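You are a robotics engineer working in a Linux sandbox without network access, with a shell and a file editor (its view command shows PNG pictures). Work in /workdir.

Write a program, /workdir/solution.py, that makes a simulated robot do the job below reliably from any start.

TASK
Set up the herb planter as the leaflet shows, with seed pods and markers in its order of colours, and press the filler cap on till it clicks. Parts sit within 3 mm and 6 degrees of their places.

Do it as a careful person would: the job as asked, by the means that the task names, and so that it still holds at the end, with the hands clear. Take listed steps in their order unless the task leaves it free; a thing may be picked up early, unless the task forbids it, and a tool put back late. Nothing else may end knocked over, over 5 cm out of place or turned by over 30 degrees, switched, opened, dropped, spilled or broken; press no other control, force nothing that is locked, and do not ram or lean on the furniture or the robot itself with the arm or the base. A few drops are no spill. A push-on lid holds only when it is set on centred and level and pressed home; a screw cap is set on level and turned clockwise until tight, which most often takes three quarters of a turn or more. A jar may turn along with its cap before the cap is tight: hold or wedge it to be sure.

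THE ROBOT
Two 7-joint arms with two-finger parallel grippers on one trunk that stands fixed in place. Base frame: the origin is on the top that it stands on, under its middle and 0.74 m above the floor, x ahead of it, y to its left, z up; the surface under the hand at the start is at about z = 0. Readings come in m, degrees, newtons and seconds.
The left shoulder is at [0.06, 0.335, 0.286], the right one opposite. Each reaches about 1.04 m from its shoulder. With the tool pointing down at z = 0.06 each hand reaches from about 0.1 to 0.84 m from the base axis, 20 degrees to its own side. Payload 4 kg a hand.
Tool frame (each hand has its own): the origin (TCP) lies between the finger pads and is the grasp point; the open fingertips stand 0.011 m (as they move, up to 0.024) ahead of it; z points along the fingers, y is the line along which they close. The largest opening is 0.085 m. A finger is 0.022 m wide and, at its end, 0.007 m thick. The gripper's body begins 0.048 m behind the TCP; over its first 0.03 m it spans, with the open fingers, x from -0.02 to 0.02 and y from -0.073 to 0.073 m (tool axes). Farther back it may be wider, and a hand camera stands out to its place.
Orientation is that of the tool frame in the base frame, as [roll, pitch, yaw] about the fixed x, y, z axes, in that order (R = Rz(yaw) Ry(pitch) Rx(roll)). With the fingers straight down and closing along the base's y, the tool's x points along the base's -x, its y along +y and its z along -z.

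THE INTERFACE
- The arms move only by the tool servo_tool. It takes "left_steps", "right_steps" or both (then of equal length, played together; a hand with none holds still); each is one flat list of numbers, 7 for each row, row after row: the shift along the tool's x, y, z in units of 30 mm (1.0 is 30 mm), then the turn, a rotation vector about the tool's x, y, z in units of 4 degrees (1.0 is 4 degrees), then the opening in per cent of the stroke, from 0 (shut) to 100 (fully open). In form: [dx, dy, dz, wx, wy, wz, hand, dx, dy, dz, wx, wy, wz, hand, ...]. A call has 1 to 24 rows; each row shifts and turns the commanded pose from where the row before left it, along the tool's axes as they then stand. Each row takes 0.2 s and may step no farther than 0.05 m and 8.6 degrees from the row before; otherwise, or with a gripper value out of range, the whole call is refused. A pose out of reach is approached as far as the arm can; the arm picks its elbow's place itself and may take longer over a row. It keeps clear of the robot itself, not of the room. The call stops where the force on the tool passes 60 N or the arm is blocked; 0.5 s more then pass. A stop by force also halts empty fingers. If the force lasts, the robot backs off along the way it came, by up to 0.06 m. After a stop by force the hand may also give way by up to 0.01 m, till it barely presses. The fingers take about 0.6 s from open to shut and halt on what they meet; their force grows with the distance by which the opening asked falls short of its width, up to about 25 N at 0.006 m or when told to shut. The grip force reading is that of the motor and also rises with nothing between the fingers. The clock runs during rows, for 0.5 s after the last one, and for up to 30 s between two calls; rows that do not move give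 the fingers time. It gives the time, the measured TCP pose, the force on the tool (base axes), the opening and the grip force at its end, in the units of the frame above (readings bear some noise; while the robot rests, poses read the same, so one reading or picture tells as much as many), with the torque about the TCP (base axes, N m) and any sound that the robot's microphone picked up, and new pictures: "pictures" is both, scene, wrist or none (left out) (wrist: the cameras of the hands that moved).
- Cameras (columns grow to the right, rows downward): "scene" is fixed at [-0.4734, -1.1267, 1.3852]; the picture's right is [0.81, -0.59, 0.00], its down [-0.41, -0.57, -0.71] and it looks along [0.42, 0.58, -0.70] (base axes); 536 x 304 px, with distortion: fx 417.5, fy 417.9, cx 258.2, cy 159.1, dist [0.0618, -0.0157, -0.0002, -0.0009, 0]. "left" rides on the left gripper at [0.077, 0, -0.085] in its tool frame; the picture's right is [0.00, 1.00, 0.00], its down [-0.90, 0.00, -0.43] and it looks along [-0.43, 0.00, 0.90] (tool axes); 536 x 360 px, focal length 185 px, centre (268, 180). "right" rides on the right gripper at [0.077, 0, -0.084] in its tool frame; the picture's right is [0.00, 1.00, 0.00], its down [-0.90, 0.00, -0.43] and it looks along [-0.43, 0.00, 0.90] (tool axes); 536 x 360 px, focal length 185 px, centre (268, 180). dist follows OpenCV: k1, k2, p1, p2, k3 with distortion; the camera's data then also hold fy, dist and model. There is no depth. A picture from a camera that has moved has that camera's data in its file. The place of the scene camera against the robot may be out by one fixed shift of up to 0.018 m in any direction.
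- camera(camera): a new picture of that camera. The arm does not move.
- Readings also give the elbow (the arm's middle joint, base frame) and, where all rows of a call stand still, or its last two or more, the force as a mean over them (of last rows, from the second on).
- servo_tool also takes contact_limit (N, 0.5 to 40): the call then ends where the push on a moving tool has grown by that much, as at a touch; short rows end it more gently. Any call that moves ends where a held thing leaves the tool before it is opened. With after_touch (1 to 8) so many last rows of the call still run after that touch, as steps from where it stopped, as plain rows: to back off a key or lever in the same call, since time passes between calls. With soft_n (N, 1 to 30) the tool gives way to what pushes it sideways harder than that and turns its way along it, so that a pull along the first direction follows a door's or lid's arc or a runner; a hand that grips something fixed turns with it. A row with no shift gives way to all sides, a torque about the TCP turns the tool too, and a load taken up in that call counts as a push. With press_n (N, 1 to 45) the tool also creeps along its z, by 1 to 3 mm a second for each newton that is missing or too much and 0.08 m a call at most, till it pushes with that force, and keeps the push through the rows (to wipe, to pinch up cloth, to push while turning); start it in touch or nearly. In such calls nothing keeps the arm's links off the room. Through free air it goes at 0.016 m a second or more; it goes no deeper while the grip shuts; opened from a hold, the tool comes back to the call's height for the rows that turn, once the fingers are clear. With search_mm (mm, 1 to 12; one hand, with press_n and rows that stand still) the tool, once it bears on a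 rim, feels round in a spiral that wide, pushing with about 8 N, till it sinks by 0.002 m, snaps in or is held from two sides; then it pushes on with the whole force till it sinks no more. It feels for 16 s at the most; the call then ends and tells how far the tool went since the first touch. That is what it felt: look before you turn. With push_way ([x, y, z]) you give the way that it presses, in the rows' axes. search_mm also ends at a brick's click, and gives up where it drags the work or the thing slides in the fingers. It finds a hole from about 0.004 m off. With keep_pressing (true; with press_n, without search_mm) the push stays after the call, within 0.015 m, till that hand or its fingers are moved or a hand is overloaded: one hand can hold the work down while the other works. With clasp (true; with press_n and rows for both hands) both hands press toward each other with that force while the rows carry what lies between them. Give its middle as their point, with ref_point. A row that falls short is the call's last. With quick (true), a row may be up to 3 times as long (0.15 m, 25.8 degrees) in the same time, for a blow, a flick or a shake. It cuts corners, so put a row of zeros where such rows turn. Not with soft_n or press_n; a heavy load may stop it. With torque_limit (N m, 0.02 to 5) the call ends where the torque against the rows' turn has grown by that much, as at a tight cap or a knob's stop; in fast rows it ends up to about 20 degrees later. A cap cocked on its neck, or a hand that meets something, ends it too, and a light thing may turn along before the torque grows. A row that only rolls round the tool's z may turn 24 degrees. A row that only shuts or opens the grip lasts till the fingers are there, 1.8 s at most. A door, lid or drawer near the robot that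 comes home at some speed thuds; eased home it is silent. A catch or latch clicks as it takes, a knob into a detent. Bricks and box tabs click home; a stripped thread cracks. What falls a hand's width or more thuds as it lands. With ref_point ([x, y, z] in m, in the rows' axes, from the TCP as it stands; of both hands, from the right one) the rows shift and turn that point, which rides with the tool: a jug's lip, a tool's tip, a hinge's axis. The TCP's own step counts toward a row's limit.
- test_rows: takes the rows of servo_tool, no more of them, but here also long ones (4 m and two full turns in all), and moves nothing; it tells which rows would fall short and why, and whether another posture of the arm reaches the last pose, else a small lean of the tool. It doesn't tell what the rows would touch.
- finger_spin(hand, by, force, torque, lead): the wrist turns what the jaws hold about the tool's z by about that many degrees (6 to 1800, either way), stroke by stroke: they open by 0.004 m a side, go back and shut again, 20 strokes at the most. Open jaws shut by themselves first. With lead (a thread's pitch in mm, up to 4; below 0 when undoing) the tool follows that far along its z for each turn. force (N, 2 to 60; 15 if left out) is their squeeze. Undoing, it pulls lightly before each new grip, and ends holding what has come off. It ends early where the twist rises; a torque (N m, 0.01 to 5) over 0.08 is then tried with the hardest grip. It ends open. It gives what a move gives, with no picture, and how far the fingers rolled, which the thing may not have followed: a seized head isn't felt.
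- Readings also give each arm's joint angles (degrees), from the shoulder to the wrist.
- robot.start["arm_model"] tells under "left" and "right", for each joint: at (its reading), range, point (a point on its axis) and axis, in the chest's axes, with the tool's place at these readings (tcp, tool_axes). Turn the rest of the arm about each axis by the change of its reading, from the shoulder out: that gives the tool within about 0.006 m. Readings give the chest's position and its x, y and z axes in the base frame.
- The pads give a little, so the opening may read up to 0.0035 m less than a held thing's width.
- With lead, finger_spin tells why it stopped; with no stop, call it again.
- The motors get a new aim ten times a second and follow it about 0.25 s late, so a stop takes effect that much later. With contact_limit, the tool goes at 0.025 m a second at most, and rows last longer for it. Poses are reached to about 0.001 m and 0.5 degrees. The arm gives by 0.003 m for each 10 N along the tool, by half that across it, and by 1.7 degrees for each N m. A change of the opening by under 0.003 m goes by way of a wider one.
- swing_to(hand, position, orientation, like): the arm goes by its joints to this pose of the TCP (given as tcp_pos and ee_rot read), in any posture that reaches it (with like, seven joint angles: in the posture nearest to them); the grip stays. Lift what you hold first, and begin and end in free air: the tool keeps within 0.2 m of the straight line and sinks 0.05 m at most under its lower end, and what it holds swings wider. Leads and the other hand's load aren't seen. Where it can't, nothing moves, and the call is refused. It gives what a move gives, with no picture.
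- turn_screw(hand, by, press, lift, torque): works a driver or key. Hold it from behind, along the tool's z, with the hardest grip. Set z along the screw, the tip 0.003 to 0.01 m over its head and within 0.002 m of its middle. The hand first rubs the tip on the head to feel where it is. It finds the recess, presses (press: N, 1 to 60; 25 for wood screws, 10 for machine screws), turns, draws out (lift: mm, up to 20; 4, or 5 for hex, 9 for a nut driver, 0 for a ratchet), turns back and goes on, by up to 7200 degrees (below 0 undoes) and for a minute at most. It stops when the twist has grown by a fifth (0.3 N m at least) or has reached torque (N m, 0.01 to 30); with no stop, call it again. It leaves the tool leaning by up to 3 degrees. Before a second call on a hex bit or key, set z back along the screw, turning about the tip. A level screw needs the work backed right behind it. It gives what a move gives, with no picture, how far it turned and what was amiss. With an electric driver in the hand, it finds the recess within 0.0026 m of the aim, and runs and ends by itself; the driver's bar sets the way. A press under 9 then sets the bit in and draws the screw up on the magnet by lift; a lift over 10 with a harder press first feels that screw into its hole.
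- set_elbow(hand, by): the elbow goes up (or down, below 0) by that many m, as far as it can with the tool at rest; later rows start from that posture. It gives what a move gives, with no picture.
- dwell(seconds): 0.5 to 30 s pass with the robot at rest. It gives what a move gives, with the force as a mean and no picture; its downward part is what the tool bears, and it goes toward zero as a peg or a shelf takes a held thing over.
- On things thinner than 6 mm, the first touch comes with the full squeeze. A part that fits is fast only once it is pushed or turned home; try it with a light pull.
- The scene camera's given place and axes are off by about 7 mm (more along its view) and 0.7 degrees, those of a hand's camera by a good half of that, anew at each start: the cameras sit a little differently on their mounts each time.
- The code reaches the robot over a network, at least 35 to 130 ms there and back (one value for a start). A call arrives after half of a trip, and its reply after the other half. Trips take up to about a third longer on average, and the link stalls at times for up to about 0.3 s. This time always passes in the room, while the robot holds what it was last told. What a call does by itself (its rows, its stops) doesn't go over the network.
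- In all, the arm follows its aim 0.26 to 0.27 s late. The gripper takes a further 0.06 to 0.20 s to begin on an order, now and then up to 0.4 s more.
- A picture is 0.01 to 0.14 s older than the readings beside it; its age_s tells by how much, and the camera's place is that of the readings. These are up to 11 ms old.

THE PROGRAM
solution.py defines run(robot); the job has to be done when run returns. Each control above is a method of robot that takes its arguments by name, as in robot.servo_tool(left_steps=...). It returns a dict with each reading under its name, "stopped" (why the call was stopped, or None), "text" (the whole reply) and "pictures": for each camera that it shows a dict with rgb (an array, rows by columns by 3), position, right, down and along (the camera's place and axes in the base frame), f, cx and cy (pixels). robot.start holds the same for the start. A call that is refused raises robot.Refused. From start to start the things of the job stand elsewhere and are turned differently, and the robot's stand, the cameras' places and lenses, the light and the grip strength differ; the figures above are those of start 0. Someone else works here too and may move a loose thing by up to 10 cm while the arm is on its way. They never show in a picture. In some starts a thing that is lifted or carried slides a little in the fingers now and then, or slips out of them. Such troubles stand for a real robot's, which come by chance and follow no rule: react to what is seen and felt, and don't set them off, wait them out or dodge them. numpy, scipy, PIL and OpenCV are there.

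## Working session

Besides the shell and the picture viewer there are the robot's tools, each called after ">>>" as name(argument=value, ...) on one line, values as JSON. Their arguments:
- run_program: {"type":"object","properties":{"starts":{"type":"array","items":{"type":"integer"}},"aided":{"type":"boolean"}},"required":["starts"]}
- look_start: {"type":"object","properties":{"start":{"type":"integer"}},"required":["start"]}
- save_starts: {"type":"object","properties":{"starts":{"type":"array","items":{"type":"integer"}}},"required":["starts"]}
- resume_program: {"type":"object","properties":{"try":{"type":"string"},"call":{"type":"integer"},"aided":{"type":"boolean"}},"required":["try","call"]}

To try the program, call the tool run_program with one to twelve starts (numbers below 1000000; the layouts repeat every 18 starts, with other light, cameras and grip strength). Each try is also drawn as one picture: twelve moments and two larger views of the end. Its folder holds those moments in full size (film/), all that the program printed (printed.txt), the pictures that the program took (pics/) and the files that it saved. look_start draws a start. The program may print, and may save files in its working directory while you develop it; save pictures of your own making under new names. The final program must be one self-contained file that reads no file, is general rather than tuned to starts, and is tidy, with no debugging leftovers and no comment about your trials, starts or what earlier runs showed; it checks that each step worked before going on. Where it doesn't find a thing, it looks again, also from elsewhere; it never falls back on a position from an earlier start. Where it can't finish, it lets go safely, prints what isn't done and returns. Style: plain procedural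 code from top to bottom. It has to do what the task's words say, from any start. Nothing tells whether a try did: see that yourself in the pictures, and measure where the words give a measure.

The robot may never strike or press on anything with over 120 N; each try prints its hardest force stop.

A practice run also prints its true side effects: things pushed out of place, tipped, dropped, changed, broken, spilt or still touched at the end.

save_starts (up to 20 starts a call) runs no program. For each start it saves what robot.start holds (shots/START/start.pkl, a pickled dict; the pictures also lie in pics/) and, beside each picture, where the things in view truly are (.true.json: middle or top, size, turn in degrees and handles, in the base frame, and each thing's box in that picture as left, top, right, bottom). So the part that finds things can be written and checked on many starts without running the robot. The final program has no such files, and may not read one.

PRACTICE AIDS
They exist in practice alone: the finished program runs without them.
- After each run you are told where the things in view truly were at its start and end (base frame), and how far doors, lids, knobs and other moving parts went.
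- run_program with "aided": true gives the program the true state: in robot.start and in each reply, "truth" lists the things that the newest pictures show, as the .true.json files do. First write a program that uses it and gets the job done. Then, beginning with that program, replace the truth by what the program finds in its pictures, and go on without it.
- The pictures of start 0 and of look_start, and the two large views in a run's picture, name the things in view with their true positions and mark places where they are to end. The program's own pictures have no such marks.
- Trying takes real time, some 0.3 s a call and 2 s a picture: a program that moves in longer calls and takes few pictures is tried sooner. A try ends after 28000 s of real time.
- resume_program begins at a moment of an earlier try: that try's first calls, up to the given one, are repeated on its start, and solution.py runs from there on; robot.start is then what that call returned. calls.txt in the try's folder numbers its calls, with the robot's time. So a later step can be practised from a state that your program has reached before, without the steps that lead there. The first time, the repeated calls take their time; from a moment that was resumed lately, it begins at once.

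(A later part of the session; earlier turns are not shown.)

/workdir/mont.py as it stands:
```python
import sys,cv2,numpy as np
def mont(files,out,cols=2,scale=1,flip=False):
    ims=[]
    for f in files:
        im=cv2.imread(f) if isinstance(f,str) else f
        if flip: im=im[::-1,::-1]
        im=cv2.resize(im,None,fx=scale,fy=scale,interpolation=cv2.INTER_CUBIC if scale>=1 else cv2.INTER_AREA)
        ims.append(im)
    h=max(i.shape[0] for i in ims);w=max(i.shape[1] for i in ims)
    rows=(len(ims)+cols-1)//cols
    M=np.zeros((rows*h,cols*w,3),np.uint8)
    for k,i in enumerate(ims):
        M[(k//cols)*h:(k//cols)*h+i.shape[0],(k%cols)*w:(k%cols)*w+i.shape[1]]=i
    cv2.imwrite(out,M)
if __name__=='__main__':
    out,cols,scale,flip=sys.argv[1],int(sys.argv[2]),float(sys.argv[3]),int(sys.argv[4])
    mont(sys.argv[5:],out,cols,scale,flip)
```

View /workdir/tmp/a.png

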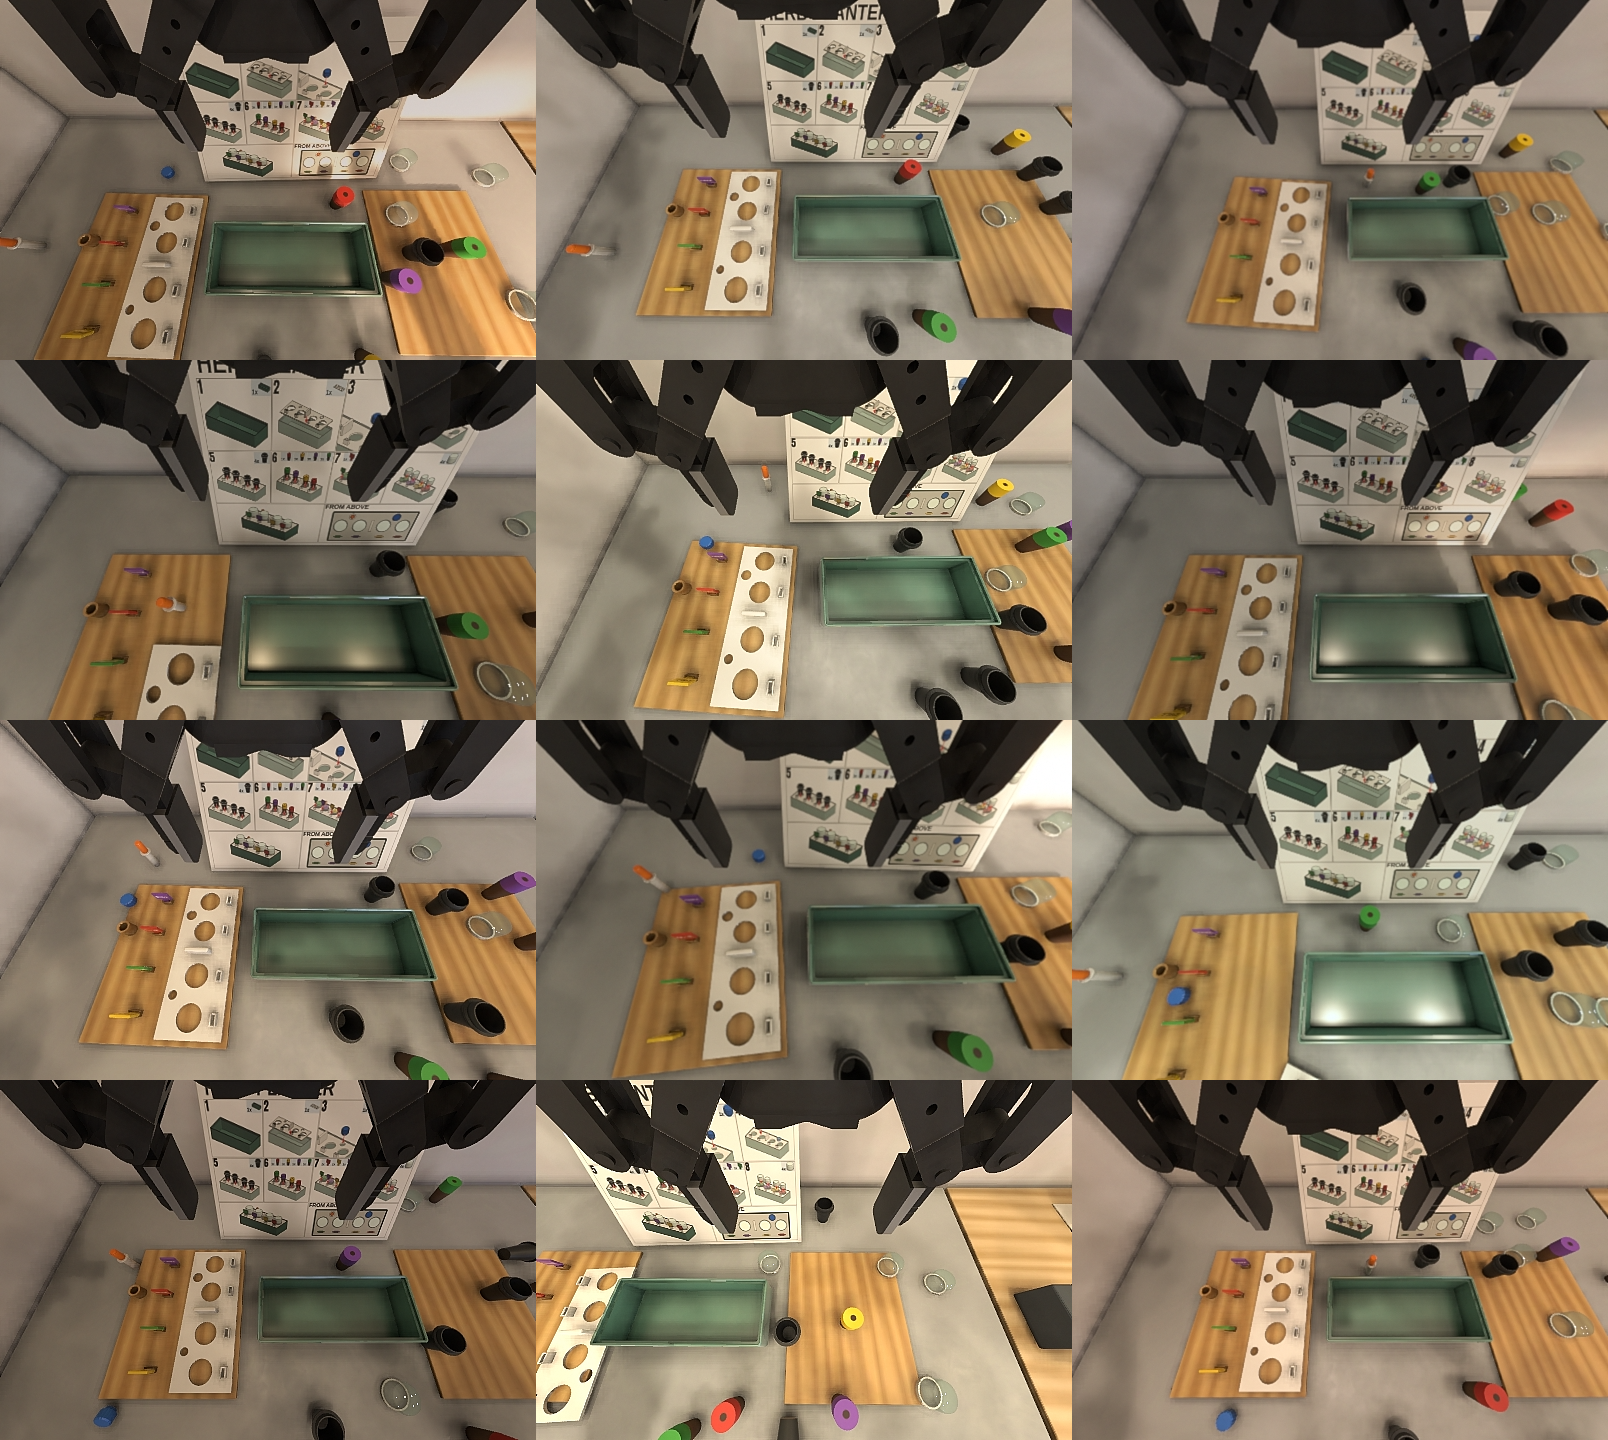

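View /workdir/tmp/b.png

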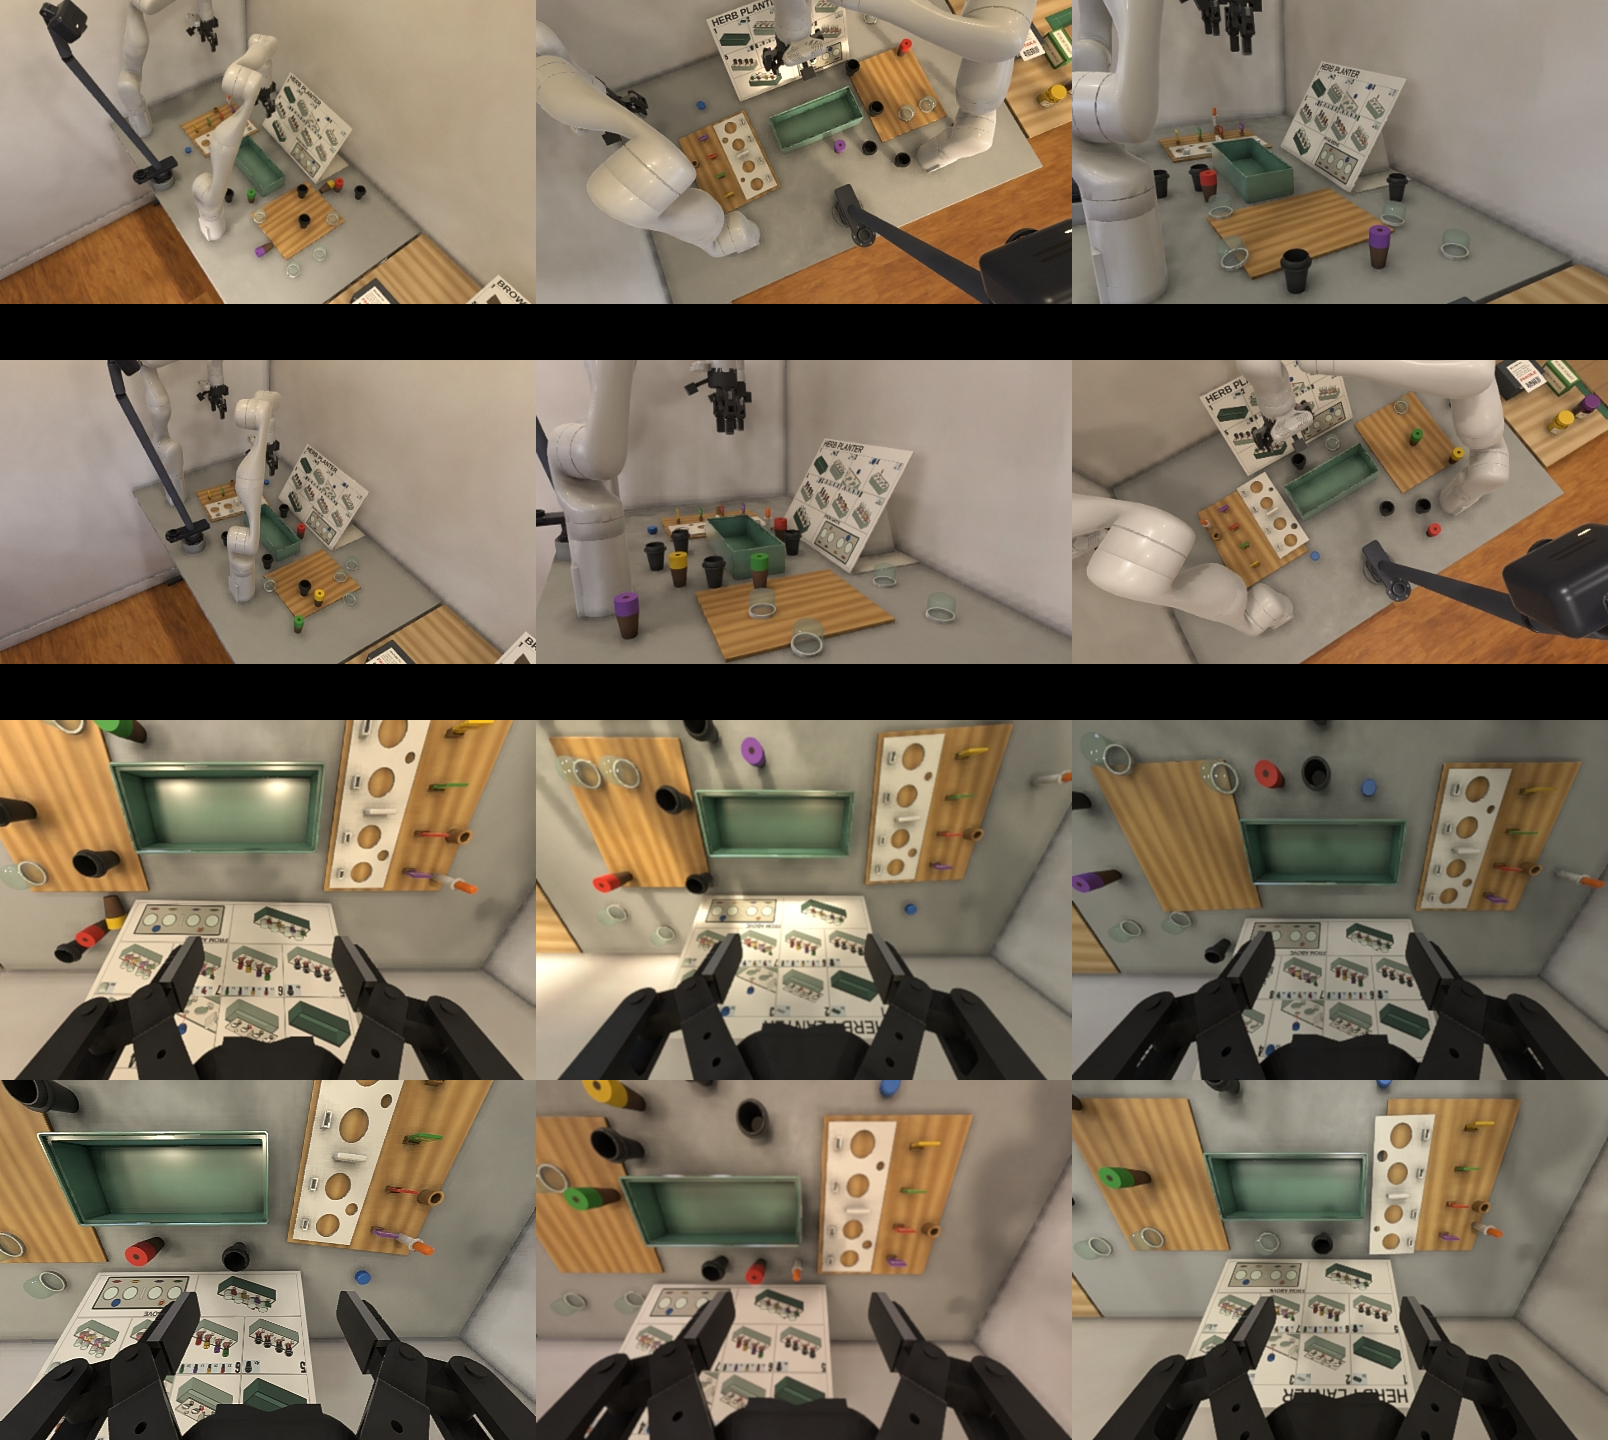

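```bash
cd /workdir; cat > lib0.py <<'E'
import numpy as np, cv2, pickle, time
from scipy.spatial.transform import Rotation as Rot
S={}
def init(robot):
    S['robot']=robot; S['r']=robot.start
    S['open']={h:100*min(1,robot.start[h+'_gripper_width']/0.085) for h in('left','right')}
def pose(h,r=None):
    r=r or S['r']
    return np.array(r[h+'_tcp_pos'],float),Rot.from_euler('xyz',r[h+'_ee_rot'],degrees=True).as_matrix()
def down(yaw,tilt=0,side=0):
    # yaw 0: camera on the robot's side; tilt>0: fingers lean towards -tool x (forward)
    R0=np.diag([-1.,1,-1])
    return Rot.from_euler('z',yaw,degrees=True).as_matrix()@R0@Rot.from_euler('y',-tilt,degrees=True).as_matrix()@Rot.from_euler('x',side,degrees=True).as_matrix()
def rows_to(p0,R0,p1,R1,op,step=0.045,ang=8):
    rv=Rot.from_matrix(R0.T@R1).as_rotvec()
    n=max(1,int(np.ceil(max(np.linalg.norm(p1-p0)/step,np.degrees(np.linalg.norm(rv))/ang))))
    rows=[]
    for i in range(n):
        Ri=R0@Rot.from_rotvec(rv*i/n).as_matrix()
        rows.append(list(Ri.T@(p1-p0)/n/0.03)+list(np.degrees(rv)/n/4)+[op])
    return rows
def play(h,rows,**kw):
    for i in range(0,len(rows),24):
        r=S['robot'].servo_tool(**{h+'_steps':[float(x) for row in rows[i:i+24] for x in row]},**kw)
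        S['r']=r
        if r['stopped']:
            print('stopped',r['stopped']);break
    return r
def move(h,p,R=None,op=None,step=0.045,ang=8,**kw):
    p0,R0=pose(h)
    if R is None:R=R0
    if op is not None:S['open'][h]=op
    r=play(h,rows_to(p0,R0,np.array(p,float),R,S['open'][h],step,ang),**kw)
    p1,R1=pose(h)
    print(h,'t',r['t'],'err mm',np.round((p1-p)*1000,1),'deg',np.round(np.degrees(Rot.from_matrix(R.T@R1).as_rotvec()),1),'F',r[h+'_force'],'w',r[h+'_gripper_width'],'q',r[h+'_joint angles'])
    return r
def grip(h,op):
    S['open'][h]=op
    return play(h,[[0,0,0,0,0,0,op]])
def snap(h,name):
    r=S['robot'].camera(camera=h)
    pic=r['pictures'][h]
    pickle.dump({'pic':pic,'r':{k:v for k,v in S['r'].items() if k!='pictures'},'truth':r.get('truth')},open(name+'.pkl','wb'))
    return pic
E
cat lib0.py > solution.py; cat >> solution.py <<'E'
def run(robot):
    init(robot)
    h='right'
    r=move(h,[0.40,0.0,0.28],down(0,30))
    print(r['text']); print(r.keys())
    r=robot.camera(camera=h); print(r.keys()); print(r['text'])
    for y in (0.07,-0.1):
        for z in (0.30,0.22):
            move(h,[0.47 if z<0.25 else 0.50,y,z+0.02],down(0,50))
            snap(h,f'leaf_{y}_{z}')
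    move(h,[0.46,-0.11,0.16],down(0,35));snap(h,'leaf_above')
    move(h,[0.46,0.05,0.16],down(0,35));snap(h,'leaf_done')
    move(h,[0.35,0.0,0.15],down(0,0));snap(h,'tank')
    move(h,[0.33,-0.2,0.25],down(0,0))
    move(h,[0.36,-0.3,0.11],down(0,10));snap(h,'cups')
    h='left'
    move(h,[0.33,0.26,0.12],down(0,0));snap(h,'deck')
    move(h,[0.27,0.26,0.08],down(0,0));snap(h,'deck2')
    move(h,[0.25,0.33,0.1],down(0,20));snap(h,'markers')
    move(h,[0.28,0.48,0.13],down(0,20));snap(h,'gauge')
    move(h,[0.48,0.27,0.13],down(0,0))
    move(h,[0.50,0.27,0.06],down(0,0));snap(h,'cap')
E
```

```text
(no output)
```

>>> run_program(starts=[0], aided=true)

```text
start 0: the program ran to its end; ended at 24 s after 30 calls; force stops 0; side effects: none; picture: runs/003_start0/film.png
truly, at the start (base frame, m): planter deck middle [0.302, 0.226, 0.025], turned -1.0 degrees; pod cup middle [0.108, -0.499, 0.03], turned 29.0 degrees; basil seed pod middle [0.333, -0.338, 0.042], turned 68.0 degrees; sprouting dome middle [0.241, -0.445, 0.028], turned -80.0 degrees; basil marker middle [0.269, 0.323, 0.03], turned -91.0 degrees; pod cup middle [0.046, -0.214, 0.03], turned -127.0 degrees; chive seed pod middle [0.281, -0.21, 0.042], turned 79.0 degrees; sprouting dome middle [0.545, -0.317, 0.02], turned -100.0 degrees; chive marker middle [0.409, 0.32, 0.03], turned -91.0 degrees; pod cup middle [0.149, 0.023, 0.03], turned -122.0 degrees; dill seed pod middle [0.162, -0.141, 0.034], turned 136.0 degrees; sprouting dome middle [0.504, -0.511, 0.02], turned -29.0 degrees; dill marker middle [0.199, 0.324, 0.03], turned -91.0 degrees; pod cup middle [0.327, -0.27, 0.038], turned -96.0 degrees; thyme seed pod middle [0.432, -0.135, 0.034], turned -42.0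 degrees; sprouting dome middle [0.405, -0.265, 0.028], turned -116.0 degrees
truly, at the end (base frame, m): planter deck middle [0.302, 0.226, 0.025], turned -1.0 degrees; pod cup middle [0.108, -0.499, 0.03], turned 29.0 degrees; basil seed pod middle [0.333, -0.338, 0.042], turned 68.0 degrees; sprouting dome middle [0.241, -0.445, 0.028], turned -80.0 degrees; pod cup middle [0.046, -0.214, 0.03], turned -127.0 degrees; chive seed pod middle [0.281, -0.21, 0.042], turned 79.0 degrees; sprouting dome middle [0.545, -0.317, 0.02], turned -100.0 degrees; chive marker middle [0.409, 0.32, 0.03], turned -91.0 degrees; pod cup middle [0.149, 0.023, 0.03], turned -122.0 degrees; sprouting dome middle [0.504, -0.511, 0.02], turned -29.0 degrees; pod cup middle [0.327, -0.27, 0.038], turned -96.0 degrees; thyme seed pod middle [0.432, -0.135, 0.034], turned -42.0 degrees; sprouting dome middle [0.405, -0.265, 0.028], turned -116.0 degrees; float gauge middle [0.336, 0.494, 0.041], turned 91.0 degrees; filler cap middle [0.508, 0.266, 0.011], turned 180.0 degrees; pot board middle [0.317, -0.327, 0.004], turned -90.0 degrees
0]]
dict_keys(['stopped', 'text', 't', 'left_tcp_pos', 'left_ee_rot', 'left_force', 'left_wrist_torque', 'left_gripper_width', 'left_grip_force', 'left_joint angles', 'left_elbow', 'right_tcp_pos', 'right_ee_rot', 'right_force', 'right_wrist_torque', 'right_gripper_width', 'right_grip_force', 'right_joint angles', 'right_elbow', "right joints allow a turn about the tool's z of", 'chest position', 'chest axes', 'truth', 'pictures'])
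dict_keys(['stopped', 'text', 'taken', 'truth', 'pictures'])
taken
right t 2.9 err mm [-1.1  2.5  1.7] deg [ 0.2  0.3 -0. ] F [0.2, -0.5, -0.4] w 0.0851 q [74.4, 24.6, 16.2, 93.8, 51.6, 47.7, 87.6]
right t 4.0 err mm [ 0.   0.4 -2.6] deg [-0.3 -0.6  0.1] F [-0.1, -0.6, 0.3] w 0.0851 q [81.8, 30.4, 21.7, 104.9, 61.6, 39.1, 67.6]
right t 5.8 err mm [-1.   2.6  1. ] deg [ 0.2  0.3 -0.2] F [0.5, -0.1, 0.5] w 0.0851 q [70.6, 7.1, 24.4, 118.8, 64.5, 35.2, 84.0]
right t 7.9 err mm [ 2.5 -2.6  3.2] deg [-0.   0.1  0.1] F [0.6, -0.4, -0.2] w 0.0851 q [76.7, 14.4, 29.6, 130.4, 88.2, 29.0, 51.5]
right t 9.2 err mm [-0.8  0.  -4.7] deg [-0.  -0.5  0.1] F [-0.8, -0.4, 0.3] w 0.0851 q [65.2, 22.1, 25.9, 129.1, 74.2, 14.5, 66.3]
right t 10.6 err mm [ 0.1 -0.2  0. ] deg [0.3 0.3 0.2] F [-0.1, 0.3, 1.3] w 0.0851 q [65.6, 32.3, 9.0, 104.1, 47.4, 34.3, 83.3]
right t 12.4 err mm [-0.3 -1.5  3.1] deg [ 0.1 -0.3 -0.5] F [0.7, 0.5, 0.3] w 0.0851 q [36.4, 28.7, -17.6, 101.1, 11.0, 51.8, 121.7]
right t 14.2 err mm [ 2.2  2.6 -2. ] deg [-0.2  0.2  0.2] F [0.8, 0.9, -0.9] w 0.0851 q [11.7, 4.1, -14.5, 114.2, 0.8, 62.0, 153.2]
right t 15.7 err mm [ 0.2 -3.1  0.1] deg [-0.2  0.  -0.2] F [-0.9, -1.2, 1.0] w 0.0851 q [-4.2, 14.7, -11.8, 138.1, 13.0, 17.9, 161.2]
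left t 18.1 err mm [-0.7  0.3 -1.9] deg [-0.3 -0.   0. ] F [-0.4, 0.0, 0.3] w 0.0851 q [43.4, 16.5, 35.3, 133.3, -16.3, 34.3, -175.6]
left t 19.4 err mm [ 4.  -2.6  1.1] deg [ 0.3  0.1 -0.1] F [0.5, 0.2, 0.5] w 0.0851 q [44.7, 18.6, 33.3, 144.8, -28.7, 22.0, -165.9]
left t 20.6 err mm [ 24.  -71.3 -17.9] deg [ 0.5 19.8 -0.1] F [0.2, -1.4, 0.2] w 0.0851 q [36.4, 17.2, 23.2, 144.9, -21.3, 20.1, -174.0]
left t 21.4 err mm [  -5.  -219.9  -47. ] deg [ 0.5 19.8 -0.1] F [-0.5, 0.2, 0.1] w 0.0851 q [36.2, 17.1, 23.6, 144.7, -21.0, 20.5, -173.8]
left t 23.1 err mm [-0.6  0.3  0.4] deg [-0.1 -0.1 -0. ] F [0.9, 0.0, 0.5] w 0.0851 q [37.6, 32.5, 43.2, 107.2, -27.9, 51.3, -160.9]
left t 24.1 err mm [ 0.5  1.4 -0.2] deg [-0.1 -0.2 -0. ] F [0.3, -0.7, -0.7] w 0.0851 q [32.2, 41.4, 37.4, 106.9, -35.4, 43.6, -155.3]
```

```bash
cd /workdir; ls runs/003_start0 runs/003_start0/pics; head -40 runs/003_start0/printed.txt; cat runs/003_start0/calls.txt | cut -c1-200| head -8; python3 - <<'E'
import pickle,cv2
from mont import mont
L=lambda n:pickle.load(open(f'runs/003_start0/{n}.pkl','rb'))['pic']['rgb'][...,::-1]
mont([L(n) for n in ['leaf_0.07_0.3','leaf_-0.1_0.3','leaf_0.07_0.22','leaf_-0.1_0.22','leaf_done','leaf_above']],'tmp/a.png',2,1.7,True)
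mont([L(n) for n in ['tank','cups','deck','deck2','markers','cap']],'tmp/b.png',2,1.7,True)
E
```

```text
runs/003_start0:
calls.txt
cap.pkl
cups.pkl
deck.pkl
deck2.pkl
film
film.png
gauge.pkl
leaf_-0.1_0.22.pkl
leaf_-0.1_0.3.pkl
leaf_0.07_0.22.pkl
leaf_0.07_0.3.pkl
leaf_above.pkl
leaf_done.pkl
markers.pkl
pics
printed.txt
solution.py
tank.pkl

runs/003_start0/pics:
000_left.json
000_left.png
000_right.json
000_right.png
000_scene.json
000_scene.png
002_right.json
002_right.png
004_right.json
004_right.png
006_right.json
006_right.png
009_right.json
009_right.png
011_right.json
011_right.png
013_right.json
013_right.png
015_right.json
015_right.png
018_right.json
018_right.png
021_right.json
021_right.png
024_left.json
024_left.png
026_left.json
026_left.png
028_left.json
028_left.png
030_left.json
030_left.png
034_left.json
034_left.png
right t 1.5 err mm [ 1.2 -0.5 -0.3] deg [-0.1  0.1  0. ] F [0.1, -0.1, -0.2] w 0.0851 q [68.6, 13.7, 10.4, 104.1, 30.3, 50.1, 103.9]
t: 1.5
left_tcp_pos: [0.3912, 0.5086, 0.3154]
left_ee_rot: [180.0, 0.0, -180.0]
left_force: [-0.5, -1.0, 0.3]
left_wrist_torque: [0.01, 0.01, -0.01]
left_gripper_width: 0.0851
left_grip_force: 0.1
left_joint angles: [-5.1, 10.0, 28.3, 94.9, -4.8, 76.4, -145.8]
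left_elbow: [0.1333, 0.3443, 0.7016]
right_tcp_pos: [0.4012, -0.0005, 0.2797]
right_ee_rot: [179.9, 29.9, -180.0]
right_force: [0.1, -0.1, -0.2]
right_wrist_torque: [0.0, 0.06, 0.01]
right_gripper_width: 0.0851
right_grip_force: 0.2
right_joint angles: [68.6, 13.7, 10.4, 104.1, 30.3, 50.1, 103.9]
right_elbow: [0.1026, -0.2377, 0.696]
right joints allow a turn about the tool's z of: [340.0, -80.0]
chest position: [-0.0, 0.0001, 0.2857]
chest axes: [[1.0, 0.0, 0.0], [0.0, 1.0, 0.0], [0.0, 0.0, 1.0]]
dict_keys(['stopped', 'text', 't', 'left_tcp_pos', 'left_ee_rot', 'left_force', 'left_wrist_torque', 'left_gripper_width', 'left_grip_force', 'left_joint angles', 'left_elbow', 'right_tcp_pos', 'right_ee_rot', 'right_force', 'right_wrist_torque', 'right_gripper_width', 'right_grip_force', 'right_joint angles', 'right_elbow', "right joints allow a turn about the tool's z of", 'chest position', 'chest axes', 'truth', 'pictures'])
dict_keys(['stopped', 'text', 'taken', 'truth', 'pictures'])
taken
right t 2.9 err mm [-1.1  2.5  1.7] deg [ 0.2  0.3 -0. ] F [0.2, -0.5, -0.4] w 0.0851 q [74.4, 24.6, 16.2, 93.8, 51.6, 47.7, 87.6]
right t 4.0 err mm [ 0.   0.4 -2.6] deg [-0.3 -0.6  0.1] F [-0.1, -0.6, 0.3] w 0.0851 q [81.8, 30.4, 21.7, 104.9, 61.6, 39.1, 67.6]
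right t 5.8 err mm [-1.   2.6  1. ] deg [ 0.2  0.3 -0.2] F [0.5, -0.1, 0.5] w 0.0851 q [70.6, 7.1, 24.4, 118.8, 64.5, 35.2, 84.0]
right t 7.9 err mm [ 2.5 -2.6  3.2] deg [-0.   0.1  0.1] F [0.6, -0.4, -0.2] w 0.0851 q [76.7, 14.4, 29.6, 130.4, 88.2, 29.0, 51.5]
right t 9.2 err mm [-0.8  0.  -4.7] deg [-0.  -0.5  0.1] F [-0.8, -0.4, 0.3] w 0.0851 q [65.2, 22.1, 25.9, 129.1, 74.2, 14.5, 66.3]
right t 10.6 err mm [ 0.1 -0.2  0. ] deg [0.3 0.3 0.2] F [-0.1, 0.3, 1.3] w 0.0851 q [65.6, 32.3, 9.0, 104.1, 47.4, 34.3, 83.3]
right t 12.4 err mm [-0.3 -1.5  3.1] deg [ 0.1 -0.3 -0.5] F [0.7, 0.5, 0.3] w 0.0851 q [36.4, 28.7, -17.6, 101.1, 11.0, 51.8, 121.7]
right t 14.2 err mm [ 2.2  2.6 -2. ] deg [-0.2  0.2  0.2] F [0.8, 0.9, -0.9] w 0.0851 q [11.7, 4.1, -14.5, 114.2, 0.8, 62.0, 153.2]
right t 15.7 err mm [ 0.2 -3.1  0.1] deg [-0.2  0.  -0.2] F [-0.9, -1.2, 1.0] w 0.0851 q [-4.2, 14.7, -11.8, 138.1, 13.0, 17.9, 161.2]
left t 18.1 err mm [-0.7  0.3 -1.9] deg [-0.3 -0.   0. ] F [-0.4, 0.0, 0.3] w 0.0851 q [43.4, 16.5, 35.3, 133.3, -16.3, 34.3, -175.6]
left t 19.4 err mm [ 4.  -2.6  1.1] deg [ 0.3  0.1 -0.1] F [0.5, 0.2, 0.5] w 0.0851 q [44.7, 18.6, 33.3, 144.8, -28.7, 22.0, -165.9]
left t 20.6 err mm [ 24.  -71.3 -17.9] deg [ 0.5 19.8 -0.1] F [0.2, -1.4, 0.2] w 0.0851 q [36.4, 17.2, 23.2, 144.9, -21.3, 20.1, -174.0]
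left t 21.4 err mm [  -5.  -219.9  -47. ] deg [ 0.5 19.8 -0.1] F [-0.5, 0.2, 0.1] w 0.0851 q [36.2, 17.1, 23.6, 144.7, -21.0, 20.5, -173.8]
left t 23.1 err mm [-0.6  0.3  0.4] deg [-0.1 -0.1 -0. ] F [0.9, 0.0, 0.5] w 0.0851 q [37.6, 32.5, 43.2, 107.2, -27.9, 51.3, -160.9]
left t 24.1 err mm [ 0.5  1.4 -0.2] deg [-0.1 -0.2 -0. ] F [0.3, -0.7, -0.7] w 0.0851 q [32.2, 41.4, 37.4, 106.9, -35.4, 43.6, -155.3]
1 1.5 s servo_tool
2 1.6 s camera
3 2.9 s servo_tool
4 3.0 s camera
5 4.0 s servo_tool
6 4.1 s camera
7 5.8 s servo_tool
8 5.9 s camera
```

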